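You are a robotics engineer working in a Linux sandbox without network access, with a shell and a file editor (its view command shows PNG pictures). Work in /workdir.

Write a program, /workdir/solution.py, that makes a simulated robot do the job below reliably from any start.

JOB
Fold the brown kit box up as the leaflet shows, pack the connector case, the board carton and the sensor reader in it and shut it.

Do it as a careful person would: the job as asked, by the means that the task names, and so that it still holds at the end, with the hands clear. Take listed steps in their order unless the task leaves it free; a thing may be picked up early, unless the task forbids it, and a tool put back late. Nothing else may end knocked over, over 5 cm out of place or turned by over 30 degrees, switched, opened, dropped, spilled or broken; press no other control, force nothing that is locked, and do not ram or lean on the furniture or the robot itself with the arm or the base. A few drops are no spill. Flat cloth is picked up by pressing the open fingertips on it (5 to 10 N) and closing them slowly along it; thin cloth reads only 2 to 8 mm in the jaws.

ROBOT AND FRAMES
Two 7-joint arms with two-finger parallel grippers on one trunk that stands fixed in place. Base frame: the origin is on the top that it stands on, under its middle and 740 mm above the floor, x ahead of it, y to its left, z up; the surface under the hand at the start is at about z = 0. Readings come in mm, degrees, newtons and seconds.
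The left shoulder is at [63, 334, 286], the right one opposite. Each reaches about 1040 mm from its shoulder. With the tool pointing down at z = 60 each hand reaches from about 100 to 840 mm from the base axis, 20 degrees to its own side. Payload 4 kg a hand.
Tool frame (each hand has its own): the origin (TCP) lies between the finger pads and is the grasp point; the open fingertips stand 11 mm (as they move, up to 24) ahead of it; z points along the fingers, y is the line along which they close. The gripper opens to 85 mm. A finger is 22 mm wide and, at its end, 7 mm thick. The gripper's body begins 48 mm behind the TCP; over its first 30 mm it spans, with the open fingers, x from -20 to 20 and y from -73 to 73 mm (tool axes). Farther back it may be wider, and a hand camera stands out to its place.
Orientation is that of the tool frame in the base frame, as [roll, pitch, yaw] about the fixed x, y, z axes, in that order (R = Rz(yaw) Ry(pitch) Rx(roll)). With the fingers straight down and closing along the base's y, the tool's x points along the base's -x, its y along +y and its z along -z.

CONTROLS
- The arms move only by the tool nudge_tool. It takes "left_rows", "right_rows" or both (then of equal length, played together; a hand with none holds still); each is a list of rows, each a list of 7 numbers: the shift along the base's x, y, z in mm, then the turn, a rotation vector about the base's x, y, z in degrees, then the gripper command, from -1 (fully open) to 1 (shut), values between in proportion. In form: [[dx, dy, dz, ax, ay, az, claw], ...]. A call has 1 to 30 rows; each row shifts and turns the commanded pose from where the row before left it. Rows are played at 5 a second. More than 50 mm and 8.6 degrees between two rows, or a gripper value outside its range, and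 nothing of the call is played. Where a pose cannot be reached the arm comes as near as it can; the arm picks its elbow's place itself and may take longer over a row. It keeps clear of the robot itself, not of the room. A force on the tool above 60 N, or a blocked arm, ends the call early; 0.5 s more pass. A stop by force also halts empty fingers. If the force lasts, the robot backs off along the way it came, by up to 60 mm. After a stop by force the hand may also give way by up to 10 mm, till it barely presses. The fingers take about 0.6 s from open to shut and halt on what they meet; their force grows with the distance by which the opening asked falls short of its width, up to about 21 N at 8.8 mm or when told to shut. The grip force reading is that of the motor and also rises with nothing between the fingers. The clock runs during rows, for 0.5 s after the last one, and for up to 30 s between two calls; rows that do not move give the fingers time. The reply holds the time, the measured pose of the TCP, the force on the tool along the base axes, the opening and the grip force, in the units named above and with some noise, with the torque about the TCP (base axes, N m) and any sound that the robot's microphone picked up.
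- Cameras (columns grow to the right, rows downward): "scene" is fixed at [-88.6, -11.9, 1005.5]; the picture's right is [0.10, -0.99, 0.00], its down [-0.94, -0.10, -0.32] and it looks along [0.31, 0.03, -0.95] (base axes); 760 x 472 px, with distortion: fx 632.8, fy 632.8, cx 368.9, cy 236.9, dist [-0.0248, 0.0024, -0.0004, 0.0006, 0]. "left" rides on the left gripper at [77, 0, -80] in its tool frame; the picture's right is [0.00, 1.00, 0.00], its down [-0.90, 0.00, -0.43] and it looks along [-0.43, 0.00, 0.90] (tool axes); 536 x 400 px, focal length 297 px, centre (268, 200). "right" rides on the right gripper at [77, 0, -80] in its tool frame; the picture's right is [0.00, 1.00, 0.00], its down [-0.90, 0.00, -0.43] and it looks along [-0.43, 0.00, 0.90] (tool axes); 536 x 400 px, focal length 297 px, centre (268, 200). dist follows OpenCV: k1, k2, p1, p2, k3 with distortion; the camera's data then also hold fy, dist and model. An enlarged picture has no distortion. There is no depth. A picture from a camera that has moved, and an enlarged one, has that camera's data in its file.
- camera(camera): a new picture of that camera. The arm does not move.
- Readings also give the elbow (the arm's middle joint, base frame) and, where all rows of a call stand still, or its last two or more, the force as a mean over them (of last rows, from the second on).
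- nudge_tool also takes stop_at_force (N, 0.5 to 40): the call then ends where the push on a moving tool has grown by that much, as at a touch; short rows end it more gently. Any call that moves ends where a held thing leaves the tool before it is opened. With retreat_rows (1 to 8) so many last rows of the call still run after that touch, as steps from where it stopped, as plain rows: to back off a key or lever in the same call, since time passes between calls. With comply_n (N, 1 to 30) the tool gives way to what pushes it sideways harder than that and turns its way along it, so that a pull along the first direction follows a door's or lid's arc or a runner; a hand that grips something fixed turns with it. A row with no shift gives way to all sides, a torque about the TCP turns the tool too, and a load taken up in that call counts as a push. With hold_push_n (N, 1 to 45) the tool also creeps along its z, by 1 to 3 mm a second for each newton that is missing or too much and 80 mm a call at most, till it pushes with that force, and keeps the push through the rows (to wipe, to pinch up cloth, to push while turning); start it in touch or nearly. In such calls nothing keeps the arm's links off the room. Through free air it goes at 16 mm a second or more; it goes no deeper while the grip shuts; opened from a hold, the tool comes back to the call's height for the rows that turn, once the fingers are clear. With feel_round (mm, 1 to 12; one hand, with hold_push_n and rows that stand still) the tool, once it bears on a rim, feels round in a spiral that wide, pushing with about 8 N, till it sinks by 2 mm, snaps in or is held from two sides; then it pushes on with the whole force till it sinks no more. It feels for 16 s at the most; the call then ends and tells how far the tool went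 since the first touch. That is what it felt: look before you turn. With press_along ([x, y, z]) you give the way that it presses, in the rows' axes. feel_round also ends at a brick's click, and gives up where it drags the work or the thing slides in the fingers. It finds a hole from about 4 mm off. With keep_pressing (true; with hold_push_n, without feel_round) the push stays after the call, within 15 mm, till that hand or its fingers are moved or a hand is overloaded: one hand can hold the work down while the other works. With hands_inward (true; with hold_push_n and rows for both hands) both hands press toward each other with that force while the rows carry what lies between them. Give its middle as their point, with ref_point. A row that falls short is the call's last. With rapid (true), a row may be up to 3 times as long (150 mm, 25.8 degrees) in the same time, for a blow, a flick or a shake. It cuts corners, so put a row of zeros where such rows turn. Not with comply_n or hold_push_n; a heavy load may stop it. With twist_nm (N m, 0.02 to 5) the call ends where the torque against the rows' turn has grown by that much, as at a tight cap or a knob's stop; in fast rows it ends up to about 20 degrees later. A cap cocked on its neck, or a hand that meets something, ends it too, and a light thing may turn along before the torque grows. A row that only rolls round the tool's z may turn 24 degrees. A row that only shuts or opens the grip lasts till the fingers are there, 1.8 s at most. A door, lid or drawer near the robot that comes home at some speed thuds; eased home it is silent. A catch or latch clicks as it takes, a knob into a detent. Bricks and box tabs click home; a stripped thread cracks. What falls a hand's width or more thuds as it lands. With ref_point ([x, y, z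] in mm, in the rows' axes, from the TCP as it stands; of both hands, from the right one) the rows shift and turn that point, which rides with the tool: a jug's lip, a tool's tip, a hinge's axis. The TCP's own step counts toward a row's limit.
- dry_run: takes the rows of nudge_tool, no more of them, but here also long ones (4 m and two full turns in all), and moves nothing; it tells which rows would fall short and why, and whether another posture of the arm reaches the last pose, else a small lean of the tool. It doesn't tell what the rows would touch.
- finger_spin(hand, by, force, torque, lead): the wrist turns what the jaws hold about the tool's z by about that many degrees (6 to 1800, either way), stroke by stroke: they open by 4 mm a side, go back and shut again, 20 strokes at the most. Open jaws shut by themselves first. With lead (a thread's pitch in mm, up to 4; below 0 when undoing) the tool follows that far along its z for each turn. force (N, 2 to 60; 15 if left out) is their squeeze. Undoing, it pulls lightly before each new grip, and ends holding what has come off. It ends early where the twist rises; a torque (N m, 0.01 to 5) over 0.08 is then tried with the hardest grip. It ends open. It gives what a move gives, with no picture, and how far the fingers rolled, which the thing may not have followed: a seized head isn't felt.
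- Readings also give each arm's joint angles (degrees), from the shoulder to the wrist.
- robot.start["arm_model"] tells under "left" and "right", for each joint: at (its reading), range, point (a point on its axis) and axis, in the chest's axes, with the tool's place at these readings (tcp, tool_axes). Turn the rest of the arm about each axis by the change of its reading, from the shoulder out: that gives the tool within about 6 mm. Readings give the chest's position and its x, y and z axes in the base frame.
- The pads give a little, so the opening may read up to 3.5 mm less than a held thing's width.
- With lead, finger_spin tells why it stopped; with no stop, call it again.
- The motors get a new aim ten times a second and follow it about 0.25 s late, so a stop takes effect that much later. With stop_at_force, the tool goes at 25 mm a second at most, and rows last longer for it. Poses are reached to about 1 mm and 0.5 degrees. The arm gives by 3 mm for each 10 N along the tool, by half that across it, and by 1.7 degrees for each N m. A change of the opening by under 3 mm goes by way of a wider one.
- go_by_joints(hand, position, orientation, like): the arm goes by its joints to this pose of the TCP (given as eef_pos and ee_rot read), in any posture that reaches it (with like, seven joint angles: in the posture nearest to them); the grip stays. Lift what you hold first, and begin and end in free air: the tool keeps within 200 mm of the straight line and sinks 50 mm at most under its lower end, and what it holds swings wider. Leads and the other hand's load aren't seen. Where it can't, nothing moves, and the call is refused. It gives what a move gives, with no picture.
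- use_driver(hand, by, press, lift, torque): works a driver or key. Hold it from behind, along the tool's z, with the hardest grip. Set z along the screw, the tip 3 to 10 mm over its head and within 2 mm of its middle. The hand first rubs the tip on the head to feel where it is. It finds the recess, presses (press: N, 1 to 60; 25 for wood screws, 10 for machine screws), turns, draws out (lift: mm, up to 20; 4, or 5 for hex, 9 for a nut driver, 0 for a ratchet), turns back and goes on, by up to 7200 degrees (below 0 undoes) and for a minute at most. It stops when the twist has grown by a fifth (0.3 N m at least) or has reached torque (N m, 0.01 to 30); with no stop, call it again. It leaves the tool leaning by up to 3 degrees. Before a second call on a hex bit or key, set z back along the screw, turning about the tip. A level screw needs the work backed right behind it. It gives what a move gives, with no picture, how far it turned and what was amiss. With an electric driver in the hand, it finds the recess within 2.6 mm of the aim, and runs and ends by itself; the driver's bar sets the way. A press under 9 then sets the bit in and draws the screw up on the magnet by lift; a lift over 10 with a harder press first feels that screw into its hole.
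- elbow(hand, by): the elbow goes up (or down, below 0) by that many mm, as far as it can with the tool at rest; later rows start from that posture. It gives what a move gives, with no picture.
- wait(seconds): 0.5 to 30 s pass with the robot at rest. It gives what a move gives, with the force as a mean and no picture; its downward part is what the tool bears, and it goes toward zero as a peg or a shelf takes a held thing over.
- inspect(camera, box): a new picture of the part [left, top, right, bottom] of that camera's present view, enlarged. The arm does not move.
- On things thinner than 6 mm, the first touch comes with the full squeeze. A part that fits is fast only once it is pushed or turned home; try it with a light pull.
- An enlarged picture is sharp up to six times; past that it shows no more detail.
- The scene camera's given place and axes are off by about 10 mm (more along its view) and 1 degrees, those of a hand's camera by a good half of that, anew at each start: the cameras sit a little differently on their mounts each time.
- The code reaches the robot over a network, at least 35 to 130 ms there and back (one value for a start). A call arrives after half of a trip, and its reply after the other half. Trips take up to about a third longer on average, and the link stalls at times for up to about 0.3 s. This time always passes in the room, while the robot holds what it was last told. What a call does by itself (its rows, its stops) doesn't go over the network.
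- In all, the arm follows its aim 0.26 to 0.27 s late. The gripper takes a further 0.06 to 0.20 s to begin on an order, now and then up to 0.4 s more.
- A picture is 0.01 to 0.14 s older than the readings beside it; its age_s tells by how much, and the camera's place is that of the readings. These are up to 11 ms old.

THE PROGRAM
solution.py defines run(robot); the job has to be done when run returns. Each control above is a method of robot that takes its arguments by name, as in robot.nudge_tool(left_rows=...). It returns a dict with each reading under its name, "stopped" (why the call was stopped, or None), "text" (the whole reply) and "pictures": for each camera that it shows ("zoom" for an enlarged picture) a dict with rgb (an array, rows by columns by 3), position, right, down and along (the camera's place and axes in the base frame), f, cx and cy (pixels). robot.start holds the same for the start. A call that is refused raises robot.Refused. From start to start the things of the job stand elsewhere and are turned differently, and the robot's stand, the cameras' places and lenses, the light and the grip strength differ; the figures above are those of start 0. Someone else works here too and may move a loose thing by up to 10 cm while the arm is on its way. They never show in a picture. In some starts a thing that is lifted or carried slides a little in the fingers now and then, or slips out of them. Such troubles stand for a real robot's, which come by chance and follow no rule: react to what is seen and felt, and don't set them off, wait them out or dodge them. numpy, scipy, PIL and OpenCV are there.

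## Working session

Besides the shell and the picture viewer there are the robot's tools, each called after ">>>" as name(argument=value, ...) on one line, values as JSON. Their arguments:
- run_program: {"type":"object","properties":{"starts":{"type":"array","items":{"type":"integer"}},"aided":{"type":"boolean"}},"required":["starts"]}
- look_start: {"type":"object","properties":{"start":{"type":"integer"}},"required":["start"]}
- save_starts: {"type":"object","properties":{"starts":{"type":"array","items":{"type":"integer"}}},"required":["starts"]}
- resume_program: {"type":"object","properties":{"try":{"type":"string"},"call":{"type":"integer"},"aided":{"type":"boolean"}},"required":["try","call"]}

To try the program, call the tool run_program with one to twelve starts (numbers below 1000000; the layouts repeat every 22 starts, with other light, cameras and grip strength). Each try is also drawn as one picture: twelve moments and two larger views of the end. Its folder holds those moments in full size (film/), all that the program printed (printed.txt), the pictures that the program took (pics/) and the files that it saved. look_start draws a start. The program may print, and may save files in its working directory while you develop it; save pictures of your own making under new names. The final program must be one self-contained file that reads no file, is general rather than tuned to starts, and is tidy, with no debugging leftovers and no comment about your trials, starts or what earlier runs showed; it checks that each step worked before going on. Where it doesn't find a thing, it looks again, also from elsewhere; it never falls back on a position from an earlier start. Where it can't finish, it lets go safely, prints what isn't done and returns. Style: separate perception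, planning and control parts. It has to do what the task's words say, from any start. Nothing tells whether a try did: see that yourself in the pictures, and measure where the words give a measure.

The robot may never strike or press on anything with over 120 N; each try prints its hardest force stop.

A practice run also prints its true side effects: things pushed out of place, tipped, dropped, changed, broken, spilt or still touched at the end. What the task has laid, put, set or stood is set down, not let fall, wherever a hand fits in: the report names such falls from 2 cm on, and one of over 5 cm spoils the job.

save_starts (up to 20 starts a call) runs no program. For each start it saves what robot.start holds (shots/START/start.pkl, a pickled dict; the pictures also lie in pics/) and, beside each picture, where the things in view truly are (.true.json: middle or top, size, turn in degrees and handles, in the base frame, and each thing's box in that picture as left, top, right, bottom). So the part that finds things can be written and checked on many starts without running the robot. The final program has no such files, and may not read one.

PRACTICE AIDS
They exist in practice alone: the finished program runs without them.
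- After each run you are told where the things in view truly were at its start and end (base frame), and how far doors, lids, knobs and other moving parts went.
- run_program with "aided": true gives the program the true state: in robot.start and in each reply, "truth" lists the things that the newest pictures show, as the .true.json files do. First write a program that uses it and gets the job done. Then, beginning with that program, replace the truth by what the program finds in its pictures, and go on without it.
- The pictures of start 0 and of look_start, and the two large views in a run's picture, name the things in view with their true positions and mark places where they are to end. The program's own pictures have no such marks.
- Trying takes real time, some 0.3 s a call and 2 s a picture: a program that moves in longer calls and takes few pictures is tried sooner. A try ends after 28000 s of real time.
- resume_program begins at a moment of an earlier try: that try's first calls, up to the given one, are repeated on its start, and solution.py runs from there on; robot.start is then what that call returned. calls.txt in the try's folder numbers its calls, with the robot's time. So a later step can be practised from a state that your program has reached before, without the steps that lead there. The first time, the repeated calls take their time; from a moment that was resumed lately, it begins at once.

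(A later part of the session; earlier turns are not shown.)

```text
truly, at the start (base frame, mm): brown kit box middle [147.0, 15.0, 2.0], turned -106.0 degrees; connector case middle [65.0, 210.0, 9.0], turned -24.0 degrees; brown kit box inside top [149.0, 14.0, 3.0], turned -106.0 degrees; board carton middle [283.0, 220.0, 9.0], turned 156.0 degrees; sensor reader middle [23.0, -122.0, 9.0], turned 32.0 degrees; box leaflet middle [498.0, 42.0, 133.0], turned -94.0 degrees; brown kit box lid flap middle [352.0, -46.0, 2.0], turned to 0.0 degrees (shut 90.0, open 0.0); brown kit box left lid wing middle [315.0, 55.0, 2.0], turned to 0.0 degrees (shut 90.0, open 0.0); brown kit box lid middle [289.0, -27.0, 2.0], turned to -0.0 degrees (shut 90.0, open 0.0); brown kit box left back ear middle [247.0, 85.0, 2.0], turned to 0.0 degrees (shut 90.0, open 0.0); brown kit box right lid wing middle [267.0, -110.0, 2.0], turned to 0.0 degrees (shut 90.0, open 0.0); brown kit box back wall middle [221.0, -7.0, 2.0], turned to -0.0 degrees (shut 90.0, open 0.0); brown kit box right back ear middle [193.0, -98.0, 2.0], turned to 0.0 degrees (shut 90.0, open 0.0); brown kit box left side middle [175.0, 107.0, 2.0], turned to 0.0 degrees (shut 90.0, open 0.0); brown kit box right side middle [120.0, -77.0, 2.0], turned to 0.0 degrees (shut 90.0, open 0.0)
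truly, at the end (base frame, mm): brown kit box middle [237.0, -48.0, 2.0], turned -2.0 degrees; connector case middle [66.0, 280.0, 9.0], turned -25.0 degrees; brown kit box inside top [237.0, -46.0, 3.0], turned -2.0 degrees; board carton middle [324.0, 278.0, 9.0], turned 90.0 degrees; sensor reader middle [325.0, -247.0, 9.0], turned 90.0 degrees; brown kit box lid flap middle [242.0, 104.0, 116.0], turned to 57.8 degrees (shut 90.0, open 0.0); brown kit box lid middle [241.0, 75.0, 63.0], turned to 12.7 degrees (shut 90.0, open 0.0); brown kit box left lid wing middle [168.0, 68.0, 74.0], turned to 87.5 degrees (shut 90.0, open 0.0); brown kit box right lid wing middle [313.0, 63.0, 74.0], turned to 87.3 degrees (shut 90.0, open 0.0); brown kit box wall top middle [235.0, -102.0, 41.0], turned to 82.3 degrees (shut 90.0, open 0.0); brown kit box front wall middle [235.0, -105.0, 21.0], turned to 89.3 degrees (shut 90.0, open 0.0); brown kit box inner wall middle [235.0, -98.0, 22.0], turned to 96.5 degrees (shut 90.0, open 0.0); brown kit box back wall middle [239.0, 24.0, 13.0], turned to 35.6 degrees (shut 90.0, open 0.0); brown kit box right front ear middle [288.0, -103.0, 22.0], turned to 89.5 degrees (shut 90.0, open 0.0); brown kit box left back ear middle [184.0, 10.0, 22.0], turned to 82.2 degrees (shut 90.0, open 0.0); brown kit box right back ear middle [294.0, 6.0, 21.0], turned to 82.6 degrees (shut 90.0, open 0.0)
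truly, parts that move: brown kit box lid flap turns from 90 (shut) to 0 (open) degrees: 0 at the start, -0.2 to 110.4 on the way, 57.8 at the end; brown kit box left lid wing turns from 90 (shut) to 0 (open) degrees: 0 at the start, 0 to 165.5 on the way, 87.5 at the end; brown kit box lid turns from 90 (shut) to 0 (open) degrees: -0 at the start, -0.1 to 27.3 on the way, 12.7 at the end; brown kit box left back ear turns from 90 (shut) to 0 (open) degrees: 0 at the start, -77.4 to 150.9 on the way, 82.2 at the end; brown kit box right lid wing turns from 90 (shut) to 0 (open) degrees: 0 at the start, -0.1 to 164.6 on the way, 87.3 at the end; brown kit box back wall turns from 90 (shut) to 0 (open) degrees: -0 at the start, -0.3 to 80.1 on the way, 35.6 at the end; brown kit box right back ear turns from 90 (shut) to 0 (open) degrees: 0 at the start, -78.8 to 154.8 on the way, 82.6 at the end; brown kit box left side turns from 90 (shut) to 0 (open) degrees: 0 at the start, 0 to 160.4 on the way, 88.2 at the end
A motion failed: the connector case is not where it was
A motion failed: the edge slipped off the finger
Stopped: the connector case is out of reach. Not done: pack the connector case; pack the board carton; pack the sensor reader; shut the lid and tuck its flap in.

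start 126: the program ran to its end; ended at 1029 s after 464 calls; force stops 0; side effects: none; picture: runs/075_start126/film.png
truly, at the start (base frame, mm): brown kit box middle [94.0, 139.0, 2.0], turned -90.0 degrees; connector case middle [192.0, 318.0, 9.0], turned -4.0 degrees; brown kit box inside top [95.0, 139.0, 3.0], turned -90.0 degrees; board carton middle [242.0, 431.0, 9.0], turned 134.0 degrees; sensor reader middle [191.0, -109.0, 9.0], turned 135.0 degrees; box leaflet middle [490.0, 121.0, 133.0], turned -84.0 degrees; brown kit box right lid wing middle [243.0, 53.0, 2.0], turned to 0.0 degrees (shut 90.0, open 0.0); brown kit box lid flap middle [307.0, 139.0, 2.0], turned to 0.0 degrees (shut 90.0, open 0.0); brown kit box lid middle [241.0, 139.0, 2.0], turned to -0.0 degrees (shut 90.0, open 0.0); hub hood middle [245.0, 825.0, 40.0], turned -90.0 degrees; brown kit box right back ear middle [169.0, 43.0, 2.0], turned to 0.0 degrees (shut 90.0, open 0.0); brown kit box back wall middle [170.0, 139.0, 2.0], turned to -0.0 degrees (shut 90.0, open 0.0); brown kit box left lid wing middle [244.0, 225.0, 2.0], turned to 0.0 degrees (shut 90.0, open 0.0); brown kit box right side middle [93.0, 43.0, 2.0], turned to 0.0 degrees (shut 90.0, open 0.0); brown kit box left back ear middle [170.0, 235.0, 2.0], turned to 0.0 degrees (shut 90.0, open 0.0)
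truly, at the end (base frame, mm): brown kit box middle [239.0, -50.0, 2.0], turned -2.0 degrees; brown kit box inside top [239.0, -49.0, 3.0], turned -2.0 degrees; brown kit box wall top middle [237.0, -104.0, 41.0], turned to 82.7 degrees (shut 90.0, open 0.0); brown kit box lid flap middle [237.0, -95.0, 30.0], turned to 87.5 degrees (shut 90.0, open 0.0); brown kit box front wall middle [237.0, -107.0, 21.0], turned to 89.2 degrees (shut 90.0, open 0.0); brown kit box back wall middle [240.0, 8.0, 21.0], turned to 86.5 degrees (shut 90.0, open 0.0); brown kit box inner wall middle [237.0, -100.0, 22.0], turned to 96.3 degrees (shut 90.0, open 0.0); brown kit box lid middle [239.0, -43.0, 43.0], turned to 91.0 degrees (shut 90.0, open 0.0); brown kit box right front ear middle [289.0, -105.0, 21.0], turned to 89.5 degrees (shut 90.0, open 0.0); brown kit box right back ear middle [295.0, 2.0, 21.0], turned to 89.2 degrees (shut 90.0, open 0.0); brown kit box left lid wing middle [166.0, -44.0, 29.0], turned to 86.8 degrees (shut 90.0, open 0.0); brown kit box right lid wing middle [311.0, -48.0, 29.0], turned to 89.0 degrees (shut 90.0, open 0.0); brown kit box right side middle [315.0, -53.0, 21.0], turned to 89.3 degrees (shut 90.0, open 0.0); brown kit box left side middle [162.0, -48.0, 21.0], turned to 88.6 degrees (shut 90.0, open 0.0); box leaflet middle [493.0, 123.0, 133.0], turned -83.0 degrees
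truly, parts that move: brown kit box right lid wing turns from 90 (shut) to 0 (open) degrees: 0 at the start, 0 to 165.2 on the way, 89 at the end; brown kit box lid flap turns from 90 (shut) to 0 (open) degrees: 0 at the start, -0.1 to 109 on the way, 87.5 at the end; brown kit box lid turns from 90 (shut) to 0 (open) degrees: -0 at the start, -1.2 to 91.1 on the way, 91 at the end; brown kit box right back ear turns from 90 (shut) to 0 (open) degrees: 0 at the start, -78.6 to 157.2 on the way, 89.2 at the end; brown kit box back wall turns from 90 (shut) to 0 (open) degrees: -0 at the start, -0.2 to 90.7 on the way, 86.5 at the end; brown kit box left lid wing turns from 90 (shut) to 0 (open) degrees: 0 at the start, 0 to 162.9 on the way, 86.8 at the end; brown kit box right side turns from 90 (shut) to 0 (open) degrees: 0 at the start, 0 to 160.8 on the way, 89.3 at the end; brown kit box left back ear turns from 90 (shut) to 0 (open) degrees: 0 at the start, -77.2 to 154.1 on the way, 89.1 at the end
The box is folded, packed and shut.

start 127: the program ran to its end; ended at 1577 s after 657 calls; force stops 0; side effects: none; picture: runs/075_start127/film.png
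truly, at the start (base frame, mm): brown kit box middle [176.0, -1.0, 2.0], turned -98.0 degrees; connector case middle [243.0, 218.0, 9.0], turned -1.0 degrees; brown kit box inside top [178.0, -1.0, 3.0], turned -98.0 degrees; board carton middle [123.0, 188.0, 9.0], turned 168.0 degrees; sensor reader middle [52.0, -188.0, 9.0], turned 93.0 degrees; brown kit box lid flap middle [388.0, -32.0, 2.0], turned to 0.0 degrees (shut 90.0, open 0.0); brown kit box right lid wing middle [312.0, -108.0, 2.0], turned to 0.0 degrees (shut 90.0, open 0.0); box leaflet middle [512.0, 126.0, 133.0], turned -89.0 degrees; brown kit box lid middle [322.0, -22.0, 2.0], turned to -0.0 degrees (shut 90.0, open 0.0); brown kit box left lid wing middle [337.0, 63.0, 2.0], turned to 0.0 degrees (shut 90.0, open 0.0); brown kit box right back ear middle [237.0, -107.0, 2.0], turned to 0.0 degrees (shut 90.0, open 0.0); brown kit box back wall middle [252.0, -12.0, 2.0], turned to -0.0 degrees (shut 90.0, open 0.0); brown kit box left back ear middle [265.0, 83.0, 2.0], turned to 0.0 degrees (shut 90.0, open 0.0); brown kit box right side middle [163.0, -96.0, 2.0], turned to 0.0 degrees (shut 90.0, open 0.0); brown kit box left side middle [190.0, 94.0, 2.0], turned to 0.0 degrees (shut 90.0, open 0.0); hub hood middle [245.0, 725.0, 40.0], turned -90.0 degrees
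truly, at the end (base frame, mm): brown kit box middle [240.0, -52.0, 2.0], turned 0.0 degrees; connector case middle [242.0, -57.0, 12.0], turned 4.0 degrees; brown kit box inside top [240.0, -50.0, 3.0], turned 0.0 degrees; board carton middle [283.0, -47.0, 12.0], turned 2.0 degrees; sensor reader middle [260.0, -45.0, 29.0], turned -180.0 degrees; brown kit box lid flap middle [240.0, 115.0, 104.0], turned to 59.0 degrees (shut 90.0, open 0.0); brown kit box left lid wing middle [167.0, 69.0, 70.0], turned to 88.5 degrees (shut 90.0, open 0.0); brown kit box lid middle [240.0, 76.0, 57.0], turned to 0.2 degrees (shut 90.0, open 0.0); brown kit box right lid wing middle [312.0, 70.0, 70.0], turned to 88.6 degrees (shut 90.0, open 0.0); brown kit box wall top middle [240.0, -105.0, 41.0], turned to 83.1 degrees (shut 90.0, open 0.0); brown kit box left back ear middle [185.0, 4.0, 21.0], turned to 82.9 degrees (shut 90.0, open 0.0); brown kit box front wall middle [240.0, -109.0, 21.0], turned to 89.3 degrees (shut 90.0, open 0.0); brown kit box back wall middle [240.0, 20.0, 14.0], turned to 37.8 degrees (shut 90.0, open 0.0); brown kit box inner wall middle [240.0, -101.0, 22.0], turned to 95.8 degrees (shut 90.0, open 0.0); brown kit box right back ear middle [294.0, 4.0, 21.0], turned to 84.2 degrees (shut 90.0, open 0.0); brown kit box right front ear middle [293.0, -105.0, 21.0], turned to 89.5 degrees (shut 90.0, open 0.0)
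truly, parts that move: brown kit box lid flap turns from 90 (shut) to 0 (open) degrees: 0 at the start, -0.1 to 112 on the way, 59 at the end; brown kit box right lid wing turns from 90 (shut) to 0 (open) degrees: 0 at the start, 0 to 166 on the way, 88.6 at the end; brown kit box lid turns from 90 (shut) to 0 (open) degrees: -0 at the start, -0.2 to 10.4 on the way, 0.2 at the end; brown kit box left lid wing turns from 90 (shut) to 0 (open) degrees: 0 at the start, 0 to 167.1 on the way, 88.5 at the end; brown kit box right back ear turns from 90 (shut) to 0 (open) degrees: 0 at the start, -74.9 to 159.2 on the way, 84.2 at the end; brown kit box back wall turns from 90 (shut) to 0 (open) degrees: -0 at the start, -0.3 to 90.6 on the way, 37.8 at the end; brown kit box left back ear turns from 90 (shut) to 0 (open) degrees: 0 at the start, -77.9 to 152.4 on the way, 82.9 at the end; brown kit box right side turns from 90 (shut) to 0 (open) degrees: 0 at the start, 0 to 160 on the way, 89.4 at the end
A motion failed: the sensor reader is not where it was
A motion failed: the item came down on a wall
A motion failed: the item came down on a wall
A motion failed: the item came down on a wall
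A motion failed: the item came down on a wall
Stopped: not found: board carton. Not done: shut the lid and tuck its flap in.
```

```bash
cd /workdir && ls && wc -l fin/*.py && md5sum solution.py && ls runs | tail -20
```

```text
cal052.pkl
chk.py
data.py
dev
dev_bak_051
dry.sh
ex.sh
exp
exr.sh
fake.py
fin
fin_ctx11
fin_ctx8
geo0.py
last.sh
lay.py
meanblank.npy
mk.sh
mkexp.sh
mkfin.sh
mont.py
off.py
old
pics
roll.py
runs
s_ear.py
s_ear2.py
s_lid.py
search.py
sec.sh
shots
solution.py
start0
sum.sh
t1.py
t2.py
t3.py
t4.py
t5.py
t5b.py
t6.py
t7.py
t8.py
t9.py
t_alias.py
t_alias2.py
t_cache.py
t_carry.py
t_cross.py
t_item.py
t_items3.py
t_leaf.py
t_look.py
t_moved.py
t_moved2.py
t_scan.py
t_scan2.py
t_tab.py
t_tpl.py
t_try.py
v
vis.py
   177 fin/a_geom.py
   477 fin/b_see.py
   238 fin/c_arm.py
   223 fin/d_plan.py
   155 fin/e_rig.py
   368 fin/f_skills.py
   243 fin/g_job.py
    83 fin/x_dev.py
    10 fin/y_aided.py
    21 fin/y_log.py
  1995 total
395e579e2656afd13911e35e625fd404  solution.py
073_start13
073_start14
073_start15
073_start18
073_start19
073_start20
073_start21
073_start8
074_start1
075_start110
075_start111
075_start112
075_start113
075_start114
075_start115
075_start116
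075_start117
075_start119
075_start126
075_start127
```

```bash
cd /workdir && cat fin/g_job.py
```

```text
# --------------------------------------------------------------------------
# The job
# --------------------------------------------------------------------------

SURVEY_PLACES = [((250, 170), (250, -110)), ((260, 300), (260, -10)), ((220, 90), (220, -200))]  # of the two hands
SURVEY_TURNS = [((180, 180), 8), ((-90, 90), 0), ((0, 0), 0)]  # the camera side of each hand, and their lean
BASE_MIDDLE, LID_MIDDLE = (0, 0, 0), (0, 120, 0)

# least: the angles that show it done; outcomes: how the card may stand after it; hidden: no picture can show all of it
Fold = namedtuple("Fold", "what skill arguments place target least outcomes hidden", defaults=[False])


def wall_folds():
    for side in SIDES:
        name = f"{side} side"
        yield Fold(f"fold up the {name}", Folder.crease, [name], FOLDING_PLACE, BASE_MIDDLE, {name: 82},
                   [{name: 87, f"{side} front ear": -39, f"{side} back ear": -39}])
    for name in EARS:
        yield Fold(f"fold in the {name}", Folder.ear, [name], FOLDING_PLACE, BASE_MIDDLE, {name: 73},
                   [{name: 82, PANELS[name].parent: 80}])
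    for side in SIDES:
        name = f"{side} side"
        yield Fold(f"stand the {name} upright", Folder.stand, [name], FOLDING_PLACE, BASE_MIDDLE, {name: 83},
                   [{name: 87}])
    rolled, *sprung = (dict(zip(ROOF, angles)) for angles in ((89, 80, 99), (51, 57, 33), (36, 1, 1), (60, 27, 16)))
    held = {f"{side} {part}": 89 for side in SIDES for part in ("side", "front ear")}
    yield Fold("roll the front wall over the ears", Folder.roll_front, [], FOLDING_PLACE, BASE_MIDDLE,
               {"front wall": 83}, [{**rolled, **held}] + sprung, hidden=True)


def lid_folds():
    for name, least, rest in (("far wing", 84, 88), ("flap", 38, 55), ("near wing", 84, 88)):
        yield Fold(f"fold the lid's {name}", Folder.crease, [name], PACKING_PLACE, LID_MIDDLE, {name: least},
                   [{name: rest}])
    yield Fold("raise the back wall", Folder.back_wall, [], PACKING_PLACE, BASE_MIDDLE, {"back wall": 28},
               [{"back wall": 41, "lid": 0}])


SHUT = Fold("shut the lid and tuck its flap in", Folder.shut, [], PACKING_PLACE, BASE_MIDDLE,
            {"back wall": 80, "lid": 85},
            [{"back wall": 87, "lid": 91, "flap": 88}, {"back wall": 45, "lid": 35, "flap": 55}])


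class Job:
    def __init__(self, robot):
        self.room, self.sight = Room(robot.start), Sight()
        self.rig = Rig(robot, self.room)
        self.failed_grips, self.alarms = [], 0

    def stages(self):
        """What there is to do, in its order."""
        def folding(folds):
            return [(fold.what, functools.partial(self.fold, fold)) for fold in folds]
        return ([("find the things", self.begin), ("make room for the folding", self.line_up)]
                + folding(wall_folds()) + folding(lid_folds())
                + [(f"pack the {name}", functools.partial(self.pack, name)) for name in ITEMS] + folding([SHUT]))

    def attempt(self, motion, *arguments):
        """Tell whether a motion went as planned; if not, the hands are let free."""
        try:
            motion(*arguments)
        except Fault as fault:
            print("A motion failed:", fault)
            self.rig.withdraw()
            return False
        return True

    # Looking

    def views(self, hands):
        return self.sight.adjusted([self.rig.view(hand) for hand in hands])

    def begin(self):
        self.rig.go({hand: pose._replace(p=np.array([min(pose.p[0], x), pose.p[1], max(pose.p[2], 290)]))
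                     for (hand, pose), x in zip(self.rig.aim.items(), (400, 290))})
        views = self.survey()
        leaflet = find_leaflet(views)
        self.room.leaflet = Frame(*leaflet.world((-3, 0, 0))[:2], leaflet.yaw)
        self.room.bench_end = find_bench_end(views) or self.room.bench_end

    def survey(self, outcomes=()):
        """Look over the bench from above, and from other places too till everything is found."""
        rig, sight, views = self.rig, self.sight, []
        missing = ["box"]
        for places in SURVEY_PLACES:
            for cams, lean in SURVEY_TURNS:
                poses = {hand: Pose(np.array([*place, 290.0]), tool_axes(cam, (lean, 0)), FULL_OPENING)
                         for hand, place, cam in zip(HANDS, places, cams)}
                self.attempt(rig.fly, poses, 0, 260)
                views += [rig.view(hand) for hand in HANDS]
            if sight.find_box(sight.adjusted(views), outcomes):
                self.room.box = Shape(sight.box, sight.angles).points
                missing = sight.follow_items(views)
                if not missing:
                    return views
        raise Fault(f"not found: {', '.join(missing)}")

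    def look(self, box, target, outcomes=()):
        """Look with both hands at a point of the box, which should be in that frame; search for what is not seen."""
        rig, sight = self.rig, self.sight
        self.room.box = np.vstack([Shape(box, angles).points for angles in sight.guesses(outcomes)])
        self.attempt(rig.fly, {hand: lookout(self.room, hand, rig.aim[hand], box.world(target)) for hand in HANDS})
        views = self.views(HANDS)
        if not sight.follow_box(views, outcomes, box) or sight.follow_items(views):
            self.survey(outcomes)
        self.room.box = Shape(sight.box, sight.angles).points

    def confirm(self, hands):
        """A glance from close by; shadows can mislead it, so it may stop a fold only twice."""
        if self.alarms < 2 and self.sight.has_moved(self.views(hands)):
            self.alarms += 1
            raise Fault("the box is not where it was")

    def folder(self):
        return Folder(self.rig, self.sight.box, self.sight.angles, self.confirm)

    # The items

    def obstacles(self, name):
        sight = self.sight
        return np.vstack([box_spheres(sight.box, sight.angles)]
                         + [item_spheres(each, frame) for each, frame in sight.items.items() if each != name])

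    def pick_and_place(self, name, grip, stages):
        """Take a last look at an item from just above it, move it, and see where it has come to lie."""
        rig, sight, start = self.rig, self.sight, stages[0].frame
        rig.go({grip.hand: raised(holding(grip, stages[0], approach_opening(grip)), 24)}, 25, 1)
        seen, likeness = sight.measure_item(self.views([grip.hand]), name, start.centre)
        if likeness < 0.48 or not alike(seen, start, 10, 10):
            raise Fault(f"the {name} is not where it was")
        seen = Frame(*seen.centre[:2], start.yaw + wrap(seen.yaw - start.yaw, 180))
        move_item(rig, grip, [stage._replace(frame=seen) for stage in stages[:2]] + stages[2:])
        sight.items[name] = stages[-1].frame
        sight.follow_item(self.views([grip.hand]), name)
        if sight.items[name] is None:
            raise Fault(f"the {name} is not where it was put")

    def carry(self, name, goals, hands, cams):
        """Try to move an item to one of the goals; tell whether there was a way."""
        sight = self.sight
        start = Stage(sight.items[name], sight.floor(sight.items[name].centre))
        for _ in range(8):
            options = grip_options(self.room, name, start, goals, hands, cams, self.failed_grips)
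            plan = plan_move(self.room, name, start, options, sight.box, self.obstacles(name))
            if plan is None:
                break
            grip, stages = plan
            above, idle = raised(holding(grip, start, approach_opening(grip)), 70), other(grip.hand)
            if not self.attempt(self.rig.fly, {grip.hand: above, idle: RESTS[idle]}, grip.spare):
                self.failed_grips.append(grip)
                continue
            if not self.attempt(self.pick_and_place, name, grip, stages):
                self.failed_grips.append(grip)
                sight.items[name] = None
                self.survey()
            return True
        return False

    def park(self, name, way=(), own_side=False):
        frame = self.sight.items[name]
        hands = [nearer_hand(frame)] if own_side else HANDS
        free = free_parking(self.room, name, FOLDING_PLACE, way, self.obstacles(name))
        places = [Stage(place, 0.0) for place in free
                  if nearer_hand(place) in hands and not alike(place, frame, 15, 15)]
        return self.carry(name, places, hands, (90, -90, 0, 180))

    def line_up(self):
        """While the blank is flat, lay the items where they are easy to pack from, the farthest first."""
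        sight = self.sight
        for name in 2 * sorted(ITEMS, key=lambda name: -np.linalg.norm(sight.items[name].centre)):
            if not any(alike(sight.items[name], place, 30, 90) for place in PARKING[:3]):
                self.park(name, [sight.box] + plan_carry(self.room, sight.box, FOLDING_PLACE).frames, own_side=True)

    def is_packed(self, name):
        return self.sight.angles["front wall"] > 60 and is_inside(self.sight.box, name, self.sight.items[name])

    def clear(self, way=()):
        """Move the items that lie where the blank or the fingers have to go."""
        for _ in range(8):
            hindering = [name for name, frame in self.sight.items.items() if not self.is_packed(name)
                         and any(spare_room(FOLDING_PLACE, way, p) < 6 for p in item_points(name, frame, 0, 6)[::3])]
            if not hindering:
                return
            if not any(self.park(name, way) for name in hindering):
                break
        raise Fault("an item is in the way")

    def pack(self, name):
        sight = self.sight
        cams = (0, 180) if name == LAST_ITEM else (90, -90)  # it goes between the others, held by its ends
        for _ in range(6):
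            if self.is_packed(name):
                return
            goal = Stage(slot(sight.box, name, sight.items), CARD)
            if not (self.carry(name, [goal], HANDS, cams) or self.park(name)):
                raise Fault(f"the {name} is out of reach")
            self.look(sight.box, BASE_MIDDLE)
        if not self.is_packed(name):
            raise Fault(f"the {name} is not in the box")

    # The box

    def bring(self, place):
        """Slide the box to a working place: by its wings while they are flat, later by its front wall."""
        sight = self.sight
        for _ in range(5):
            if sight.box.apart(place, 100) < 14:
                return
            if sight.angles["front wall"] > 83:
                moved = self.attempt(self.folder().drag, place)
            else:
                self.clear([sight.box] + plan_carry(self.room, sight.box, place).frames)
                moved = self.attempt(self.folder().slide, plan_carry(self.room, sight.box, place))
            self.look(place if moved else sight.box, (0, 45, 0))
        raise Fault("the box cannot be brought to where both hands reach it")

    def fold(self, fold):
        """Use a skill till the pictures show it done; each repeat makes a little less do."""
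        sight, self.alarms = self.sight, 0
        for leeway in (0, 2, 4, 6, 8):
            self.bring(fold.place)
            self.clear()
            felt_right = self.attempt(fold.skill, self.folder(), *fold.arguments)
            self.look(sight.box, fold.target, fold.outcomes)
            looks_right = all(sight.angles[name] >= least - leeway for name, least in fold.least.items())
            if looks_right and (felt_right or not fold.hidden or leeway > 2):
                return
        raise Fault("the card does not stay where it should")


def run(robot):
    job = Job(robot)
    stages = job.stages()
    for k, (_, stage) in enumerate(stages):
        try:
            stage()
        except (Fault, ValueError) as fault:
            job.rig.withdraw()
            print(f"Stopped: {fault}. Not done: {'; '.join(what for what, _ in stages[k:])}.")
            return
    print("The box is folded, packed and shut.")
```

```bash
cd /workdir && cat fin/d_plan.py
```

```text
RESTS = {LEFT: Pose(np.array([290.0, 290.0, 210.0]), tool_axes(0), FULL_OPENING),
         RIGHT: Pose(np.array([235.0, -245.0, 185.0]), tool_axes(-45), FULL_OPENING)}


def lookout(room, hand, now, target):
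    """A pose on the hand's own side, turned as little as may be, from which its camera sees the target."""
    p, cam = target * [1, 1, 0] + [0, 115 if hand == LEFT else -115, 180], cam_and_lean(now.R)[0]
    for turned in (0, 30, -30, 60, -60):
        lean = np.zeros(2)
        for _ in range(4):
            R = tool_axes(cam + turned, lean)
            lean = lean + np.degrees(R @ unit([-0.22, 0, 1]) - unit(target - p - R @ [77, 0, -80]))[:2]
            lean *= min(1.0, 13 / np.linalg.norm(lean))
        pose = Pose(p, tool_axes(cam + turned, lean), now.w)
        q = room.posture(hand, pose)
        if q is not None and room.arms[hand].slack(q) > 4 and abs(q[6]) < 160:
            break
    return pose


FOLDING_PLACE, PACKING_PLACE = Frame(232, -30, 0), Frame(240, -52, 0)  # where both hands reach every crease
WING_U, WING_V = 102.6, 160.0
Carry = namedtuple("Carry", "frames grips spare")  # grips: the camera side and the added lean of each hand


def clamp(room, frame, grips, clear, height):
    """Both hands with their shut fingers that far from the wings' edges, hardly leaning across those."""
    poses = {}
    for hand, s in ((LEFT, -1), (RIGHT, 1)):
        cam, extra = grips[hand]
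        point = (s * (WING_U + PAD_HALF_WIDTH + clear), WING_V, height)
        lean = room.arms[hand].ease(frame.world(point)) @ frame.axes[:2, :2]
        poses[hand] = frame.tip(point, cam, (s * np.clip(s * lean[0], -5, 2), np.clip(lean[1] + extra, -20, 20)))
    return poses


def carry_frames(room, start, goal, lead, swerve, fingers):
    """The blank's way, shifted lead times as fast as it is turned, with room for the fingers before the leaflet."""
    frames, outline = [], np.vstack([BLANK_CORNERS, [(s * (WING_U + fingers), WING_V, 0) for s in (-1, 1)]])
    for t in np.linspace(0, 1, 17)[1:]:
        x, y, _ = start.toward(goal, min(1.0, lead * t)).centre
        frame = Frame(x, y + polar(swerve, 180 * t)[1], start.toward(goal, t).yaw)
        over = room.leaflet.local(frame.world(outline))[:, 0].max() + 6
        frames.append(Frame(*(frame.centre - max(over, 0) * room.leaflet.axes[:, 0])[:2], frame.yaw))
    return frames


@functools.lru_cache(maxsize=4)
def plan_carry(room, start, goal):
    """How to slide the blank between both hands."""
    best = -3.0, None
    choices = (32, 24, 18, 10), (0, 180), (0, 12), (0, -40), (1.0, 1.3, 1.7), (0, 60), (0, 180)
    for fingers, left, extra, swerve, lead, spare, right in itertools.product(*choices):
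        frames = carry_frames(room, start, goal, lead, swerve, fingers)
        grips = {LEFT: (left, 0), RIGHT: (right, extra)}
        first = clamp(room, start, grips, 8, 55)
        q = {hand: room.posture(hand, first[hand], spare) for hand in HANDS}
        if any(angles is None for angles in q.values()):
            continue
        way = [clamp(room, start, grips, 8, 0)] + [clamp(room, frame, grips, 0, 0) for frame in frames]
        rows = subdivide(first, {hand: [poses[hand] for poses in way] for hand in HANDS}, 39.0)
        slack, clearance, _ = room.forecast(rows, q, dict.fromkeys(HANDS, 0.0), best[0] / 3)
        if min(3 * slack, clearance) > best[0] + 0.5:
            best = min(3 * slack, clearance), Carry(frames, grips, spare)
        if best[0] > (7 if fingers > 30 else 0):
            break
    if best[1] is None:
        raise Fault("no way to slide the blank")
    return best[1]


def off_blank(frames, point):
    """How far a point on the bench is from the flat blank in any of these places."""
    return min(-cv2.pointPolygonTest(np.float32(panel.outline), tuple(frame.local(point)[:2].tolist()), True)
               for frame in frames for panel in PANELS.values())


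def spare_room(place, way, point):
    """How far a point is from all that the blank and the fingers need at their working place and on the way there."""
    fingers = [np.linalg.norm(frame.world((s * (WING_U + 18), WING_V, 0))[:2] - point[:2]) - 20
               for frame in way for s in (-1, 1)]
    return min([off_blank([place], point) - 42] + fingers + [off_blank([frame], point) - 6 for frame in way[1:]])


def item_spheres(name, frame, z=0.0):
    points = item_points(name, frame, z + 9.5, 6)
    return np.column_stack([points, np.full(len(points), 8.0)])


def box_spheres(frame, angles):
    points = Shape(frame, angles).points[::2]
    return np.column_stack([points, np.zeros(len(points))])


GRIP_HEIGHT = 4.0  # of the fingertips over an item's underside
OVER_WALL, OVER_LID = 49.0, 150.0  # of that underside over the bench
PARKING = [Frame(x, y, 90) for x, y in ((322, 278), (322, 355), (325, -245), (240, 285), (240, 360), (245, -245))]
SLOTS = {"connector case": (-42.0, 3.0), "board carton": (34.0, 3.0), "sensor reader": (-8.0, 6.0)}
LAST_ITEM = "sensor reader"
PITCHES = [0] + [sign * pitch for pitch in (4, 9, 14, 20, 27, 36, 45) for sign in (1, -1)]
Grip = namedtuple("Grip", "hand cam pitch width spare")  # cam in the item's axes; pitch: lean to the camera side
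Stage = namedtuple("Stage", "frame z")


def slot(box, name, items):
    """Where an item goes in the box; the last one goes midway between the others."""
    u, v = SLOTS[name]
    if name == LAST_ITEM:
        u += np.mean([box.local(frame.centre)[0] - SLOTS[each][0] for each, frame in items.items() if each != name])
    return Frame(*box.world((u, v, 0))[:2], box.yaw)


def is_inside(box, name, frame):
    """Whether an item lies in the box, clear of where the wings and the flap have to go."""
    points = box.local(item_points(name, frame, 0))
    return bool((np.abs(points[:, 0]) < 70).all() and (np.abs(points[:, 1] - 3) < 50).all())


def approach_opening(grip):
    return min(grip.width + 16, FULL_OPENING)


def holding(grip, stage, w):
    """The hand's pose with the item at that stage."""
    lean = grip.pitch * heading(grip.cam)[:2]
    return stage.frame.tip((0, 0, stage.z + GRIP_HEIGHT), grip.cam, lean, grip.width)._replace(w=w)


def alike(a, b, distance, angle):
    """Whether an item lies much the same in two frames."""
    return np.linalg.norm(a.centre - b.centre) < distance and abs(wrap(a.yaw - b.yaw, 180)) < angle


def free_parking(room, name, place, way, others):
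    """Places on the bench where an item is out of the way."""
    return [frame for frame in PARKING if gap(item_spheres(name, frame), others) > 14
            and all(spare_room(place, way, point) > 8 and room.off_leaflet(point[None]) > 14
                    for point in item_spheres(name, frame)[::3, :3])]


def low_ways(grip, start, goal, box):
    """Ways for an item, the lower ones first; from behind the raised lid they lead round its far edge."""
    ways, middle = [], start.toward(goal, 0.5)
    wide = Frame(280, np.clip(middle.centre[1], -150, 150), middle.yaw)  # away from the shoulders
    for z in (10.0, 26.0, OVER_WALL):
        ways += [[Stage(frame, z) for frame in frames] for frames in ((start, goal), (start, wide, goal))]
    for u, z in ((122, OVER_WALL), (117, OVER_WALL), (122, 62.0), (122, 80.0)):
        beside = [Frame(*box.world((*at, 0))[:2], box.yaw - grip.cam) for at in ((u - 25, 265), (u, 200), (u, 30))]
        ways.append([Stage(start, OVER_WALL)] + [Stage(frame, z) for frame in beside] + [Stage(goal, OVER_WALL)])
    return ways


def with_half_turns(stages):
    """With a stage added in the middle of each wide turn, which settles the way round."""
    result = stages[:1]
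    for a, b in zip(stages, stages[1:]):
        wide = abs(wrap(b.frame.yaw - a.frame.yaw)) > 120
        result += [Stage(a.frame.toward(b.frame, 0.5), (a.z + b.z) / 2), b] if wide else [b]
    return result


def grip_options(room, name, start, goals, hands, cams, failed):
    """Pairs of a grip and an end stage, the plainest first; grips that have failed come later."""
    options = []
    for hand, cam, pitch, goal in itertools.product(hands, cams, PITCHES, goals):
        for spare, about in itertools.product((15, 80, 150) if hand == RIGHT else (0,), (0, 180)):
            grip = Grip(hand, cam, pitch, ITEMS[name][0 if cam % 180 else 1], spare)
            end = Frame(*goal.frame.centre[:2], goal.frame.yaw + about)
            cost = (abs(pitch) + spare / 15 + 8 * (cam % 180 == 0) + 15 * failed.count(grip)
                    + 40 * (hand != nearer_hand(start.frame)) + 2 * np.linalg.norm(room.arms[hand].ease(end.centre))
                    + start.frame.apart(end, 70) / 12)
            options.append((cost, grip, Stage(end, goal.z)))
    return [option[1:] for option in sorted(options, key=lambda option: option[0])]


def nearer_hand(frame):
    return LEFT if frame.centre[1] > 0 else RIGHT


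def plan_move(room, name, start, options, box, things):
    """The first grip of the options, with its stages, that takes an item from the start to the end; or None."""
    resting, postures = {hand: room.posture(hand, RESTS[hand]) for hand in HANDS}, {}

    def above(grip, stage):
        pose = holding(grip, stage, approach_opening(grip))
        return raised(pose, flying_height(things, grip.hand, pose) + 10)

    def passes(grip, q, stages):
        way = [holding(grip, stage, grip.width) for stage in stages] + [above(grip, stages[-1])]
        rows = subdivide({grip.hand: above(grip, stages[0])}, {grip.hand: way}, 35.0)
        slack, clearance, _ = room.forecast(rows, {**resting, grip.hand: q}, dict.fromkeys(HANDS, FULL_OPENING), 2)
        return slack > 2 and clearance > 2

    def posture_over(grip, stage):
        """Joint angles for the hand over that stage, if it can also go down to it."""
        key = grip, *stage.frame.centre, stage.frame.yaw
        if key not in postures:
            body = spheres_at(holding(grip, stage, approach_opening(grip)))
            free = gap(body[:5], things) > 3 and (stage.z > 0 or gap(body, things[things[:, 2] > 6]) > -3)
            q = room.posture(grip.hand, above(grip, stage), grip.spare) if free else None
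            postures[key] = q if q is not None and passes(grip, q, [stage]) else None
        return postures[key]

    def unhindered(grip, stages):
        for a, b in zip(stages, stages[1:]):
            for t in np.linspace(0, 1, int(a.frame.apart(b.frame, 70) / 12) + 2):
                stage = Stage(a.frame.toward(b.frame, t), a.z + t * (b.z - a.z))
                item = item_spheres(name, *stage)
                if (room.off_leaflet(item[:, :3]).min() < 12 or gap(item, room.post) < 8
                        or gap(np.vstack([item, spheres_at(holding(grip, stage, grip.width))]), things) < 3):
                    return False
        return True

    for high, (grip, end) in itertools.product((False, True), options):
        q = posture_over(grip, start)
        if q is not None and posture_over(grip, end) is not None:
            over_all = [[start._replace(z=OVER_LID), end._replace(z=OVER_LID)]]
            for way in map(with_half_turns, over_all if high else low_ways(grip, start.frame, end.frame, box)):
                if unhindered(grip, way) and passes(grip, q, [start] + way + [end]):
                    return grip, [start] + way + [end]
    return None
```

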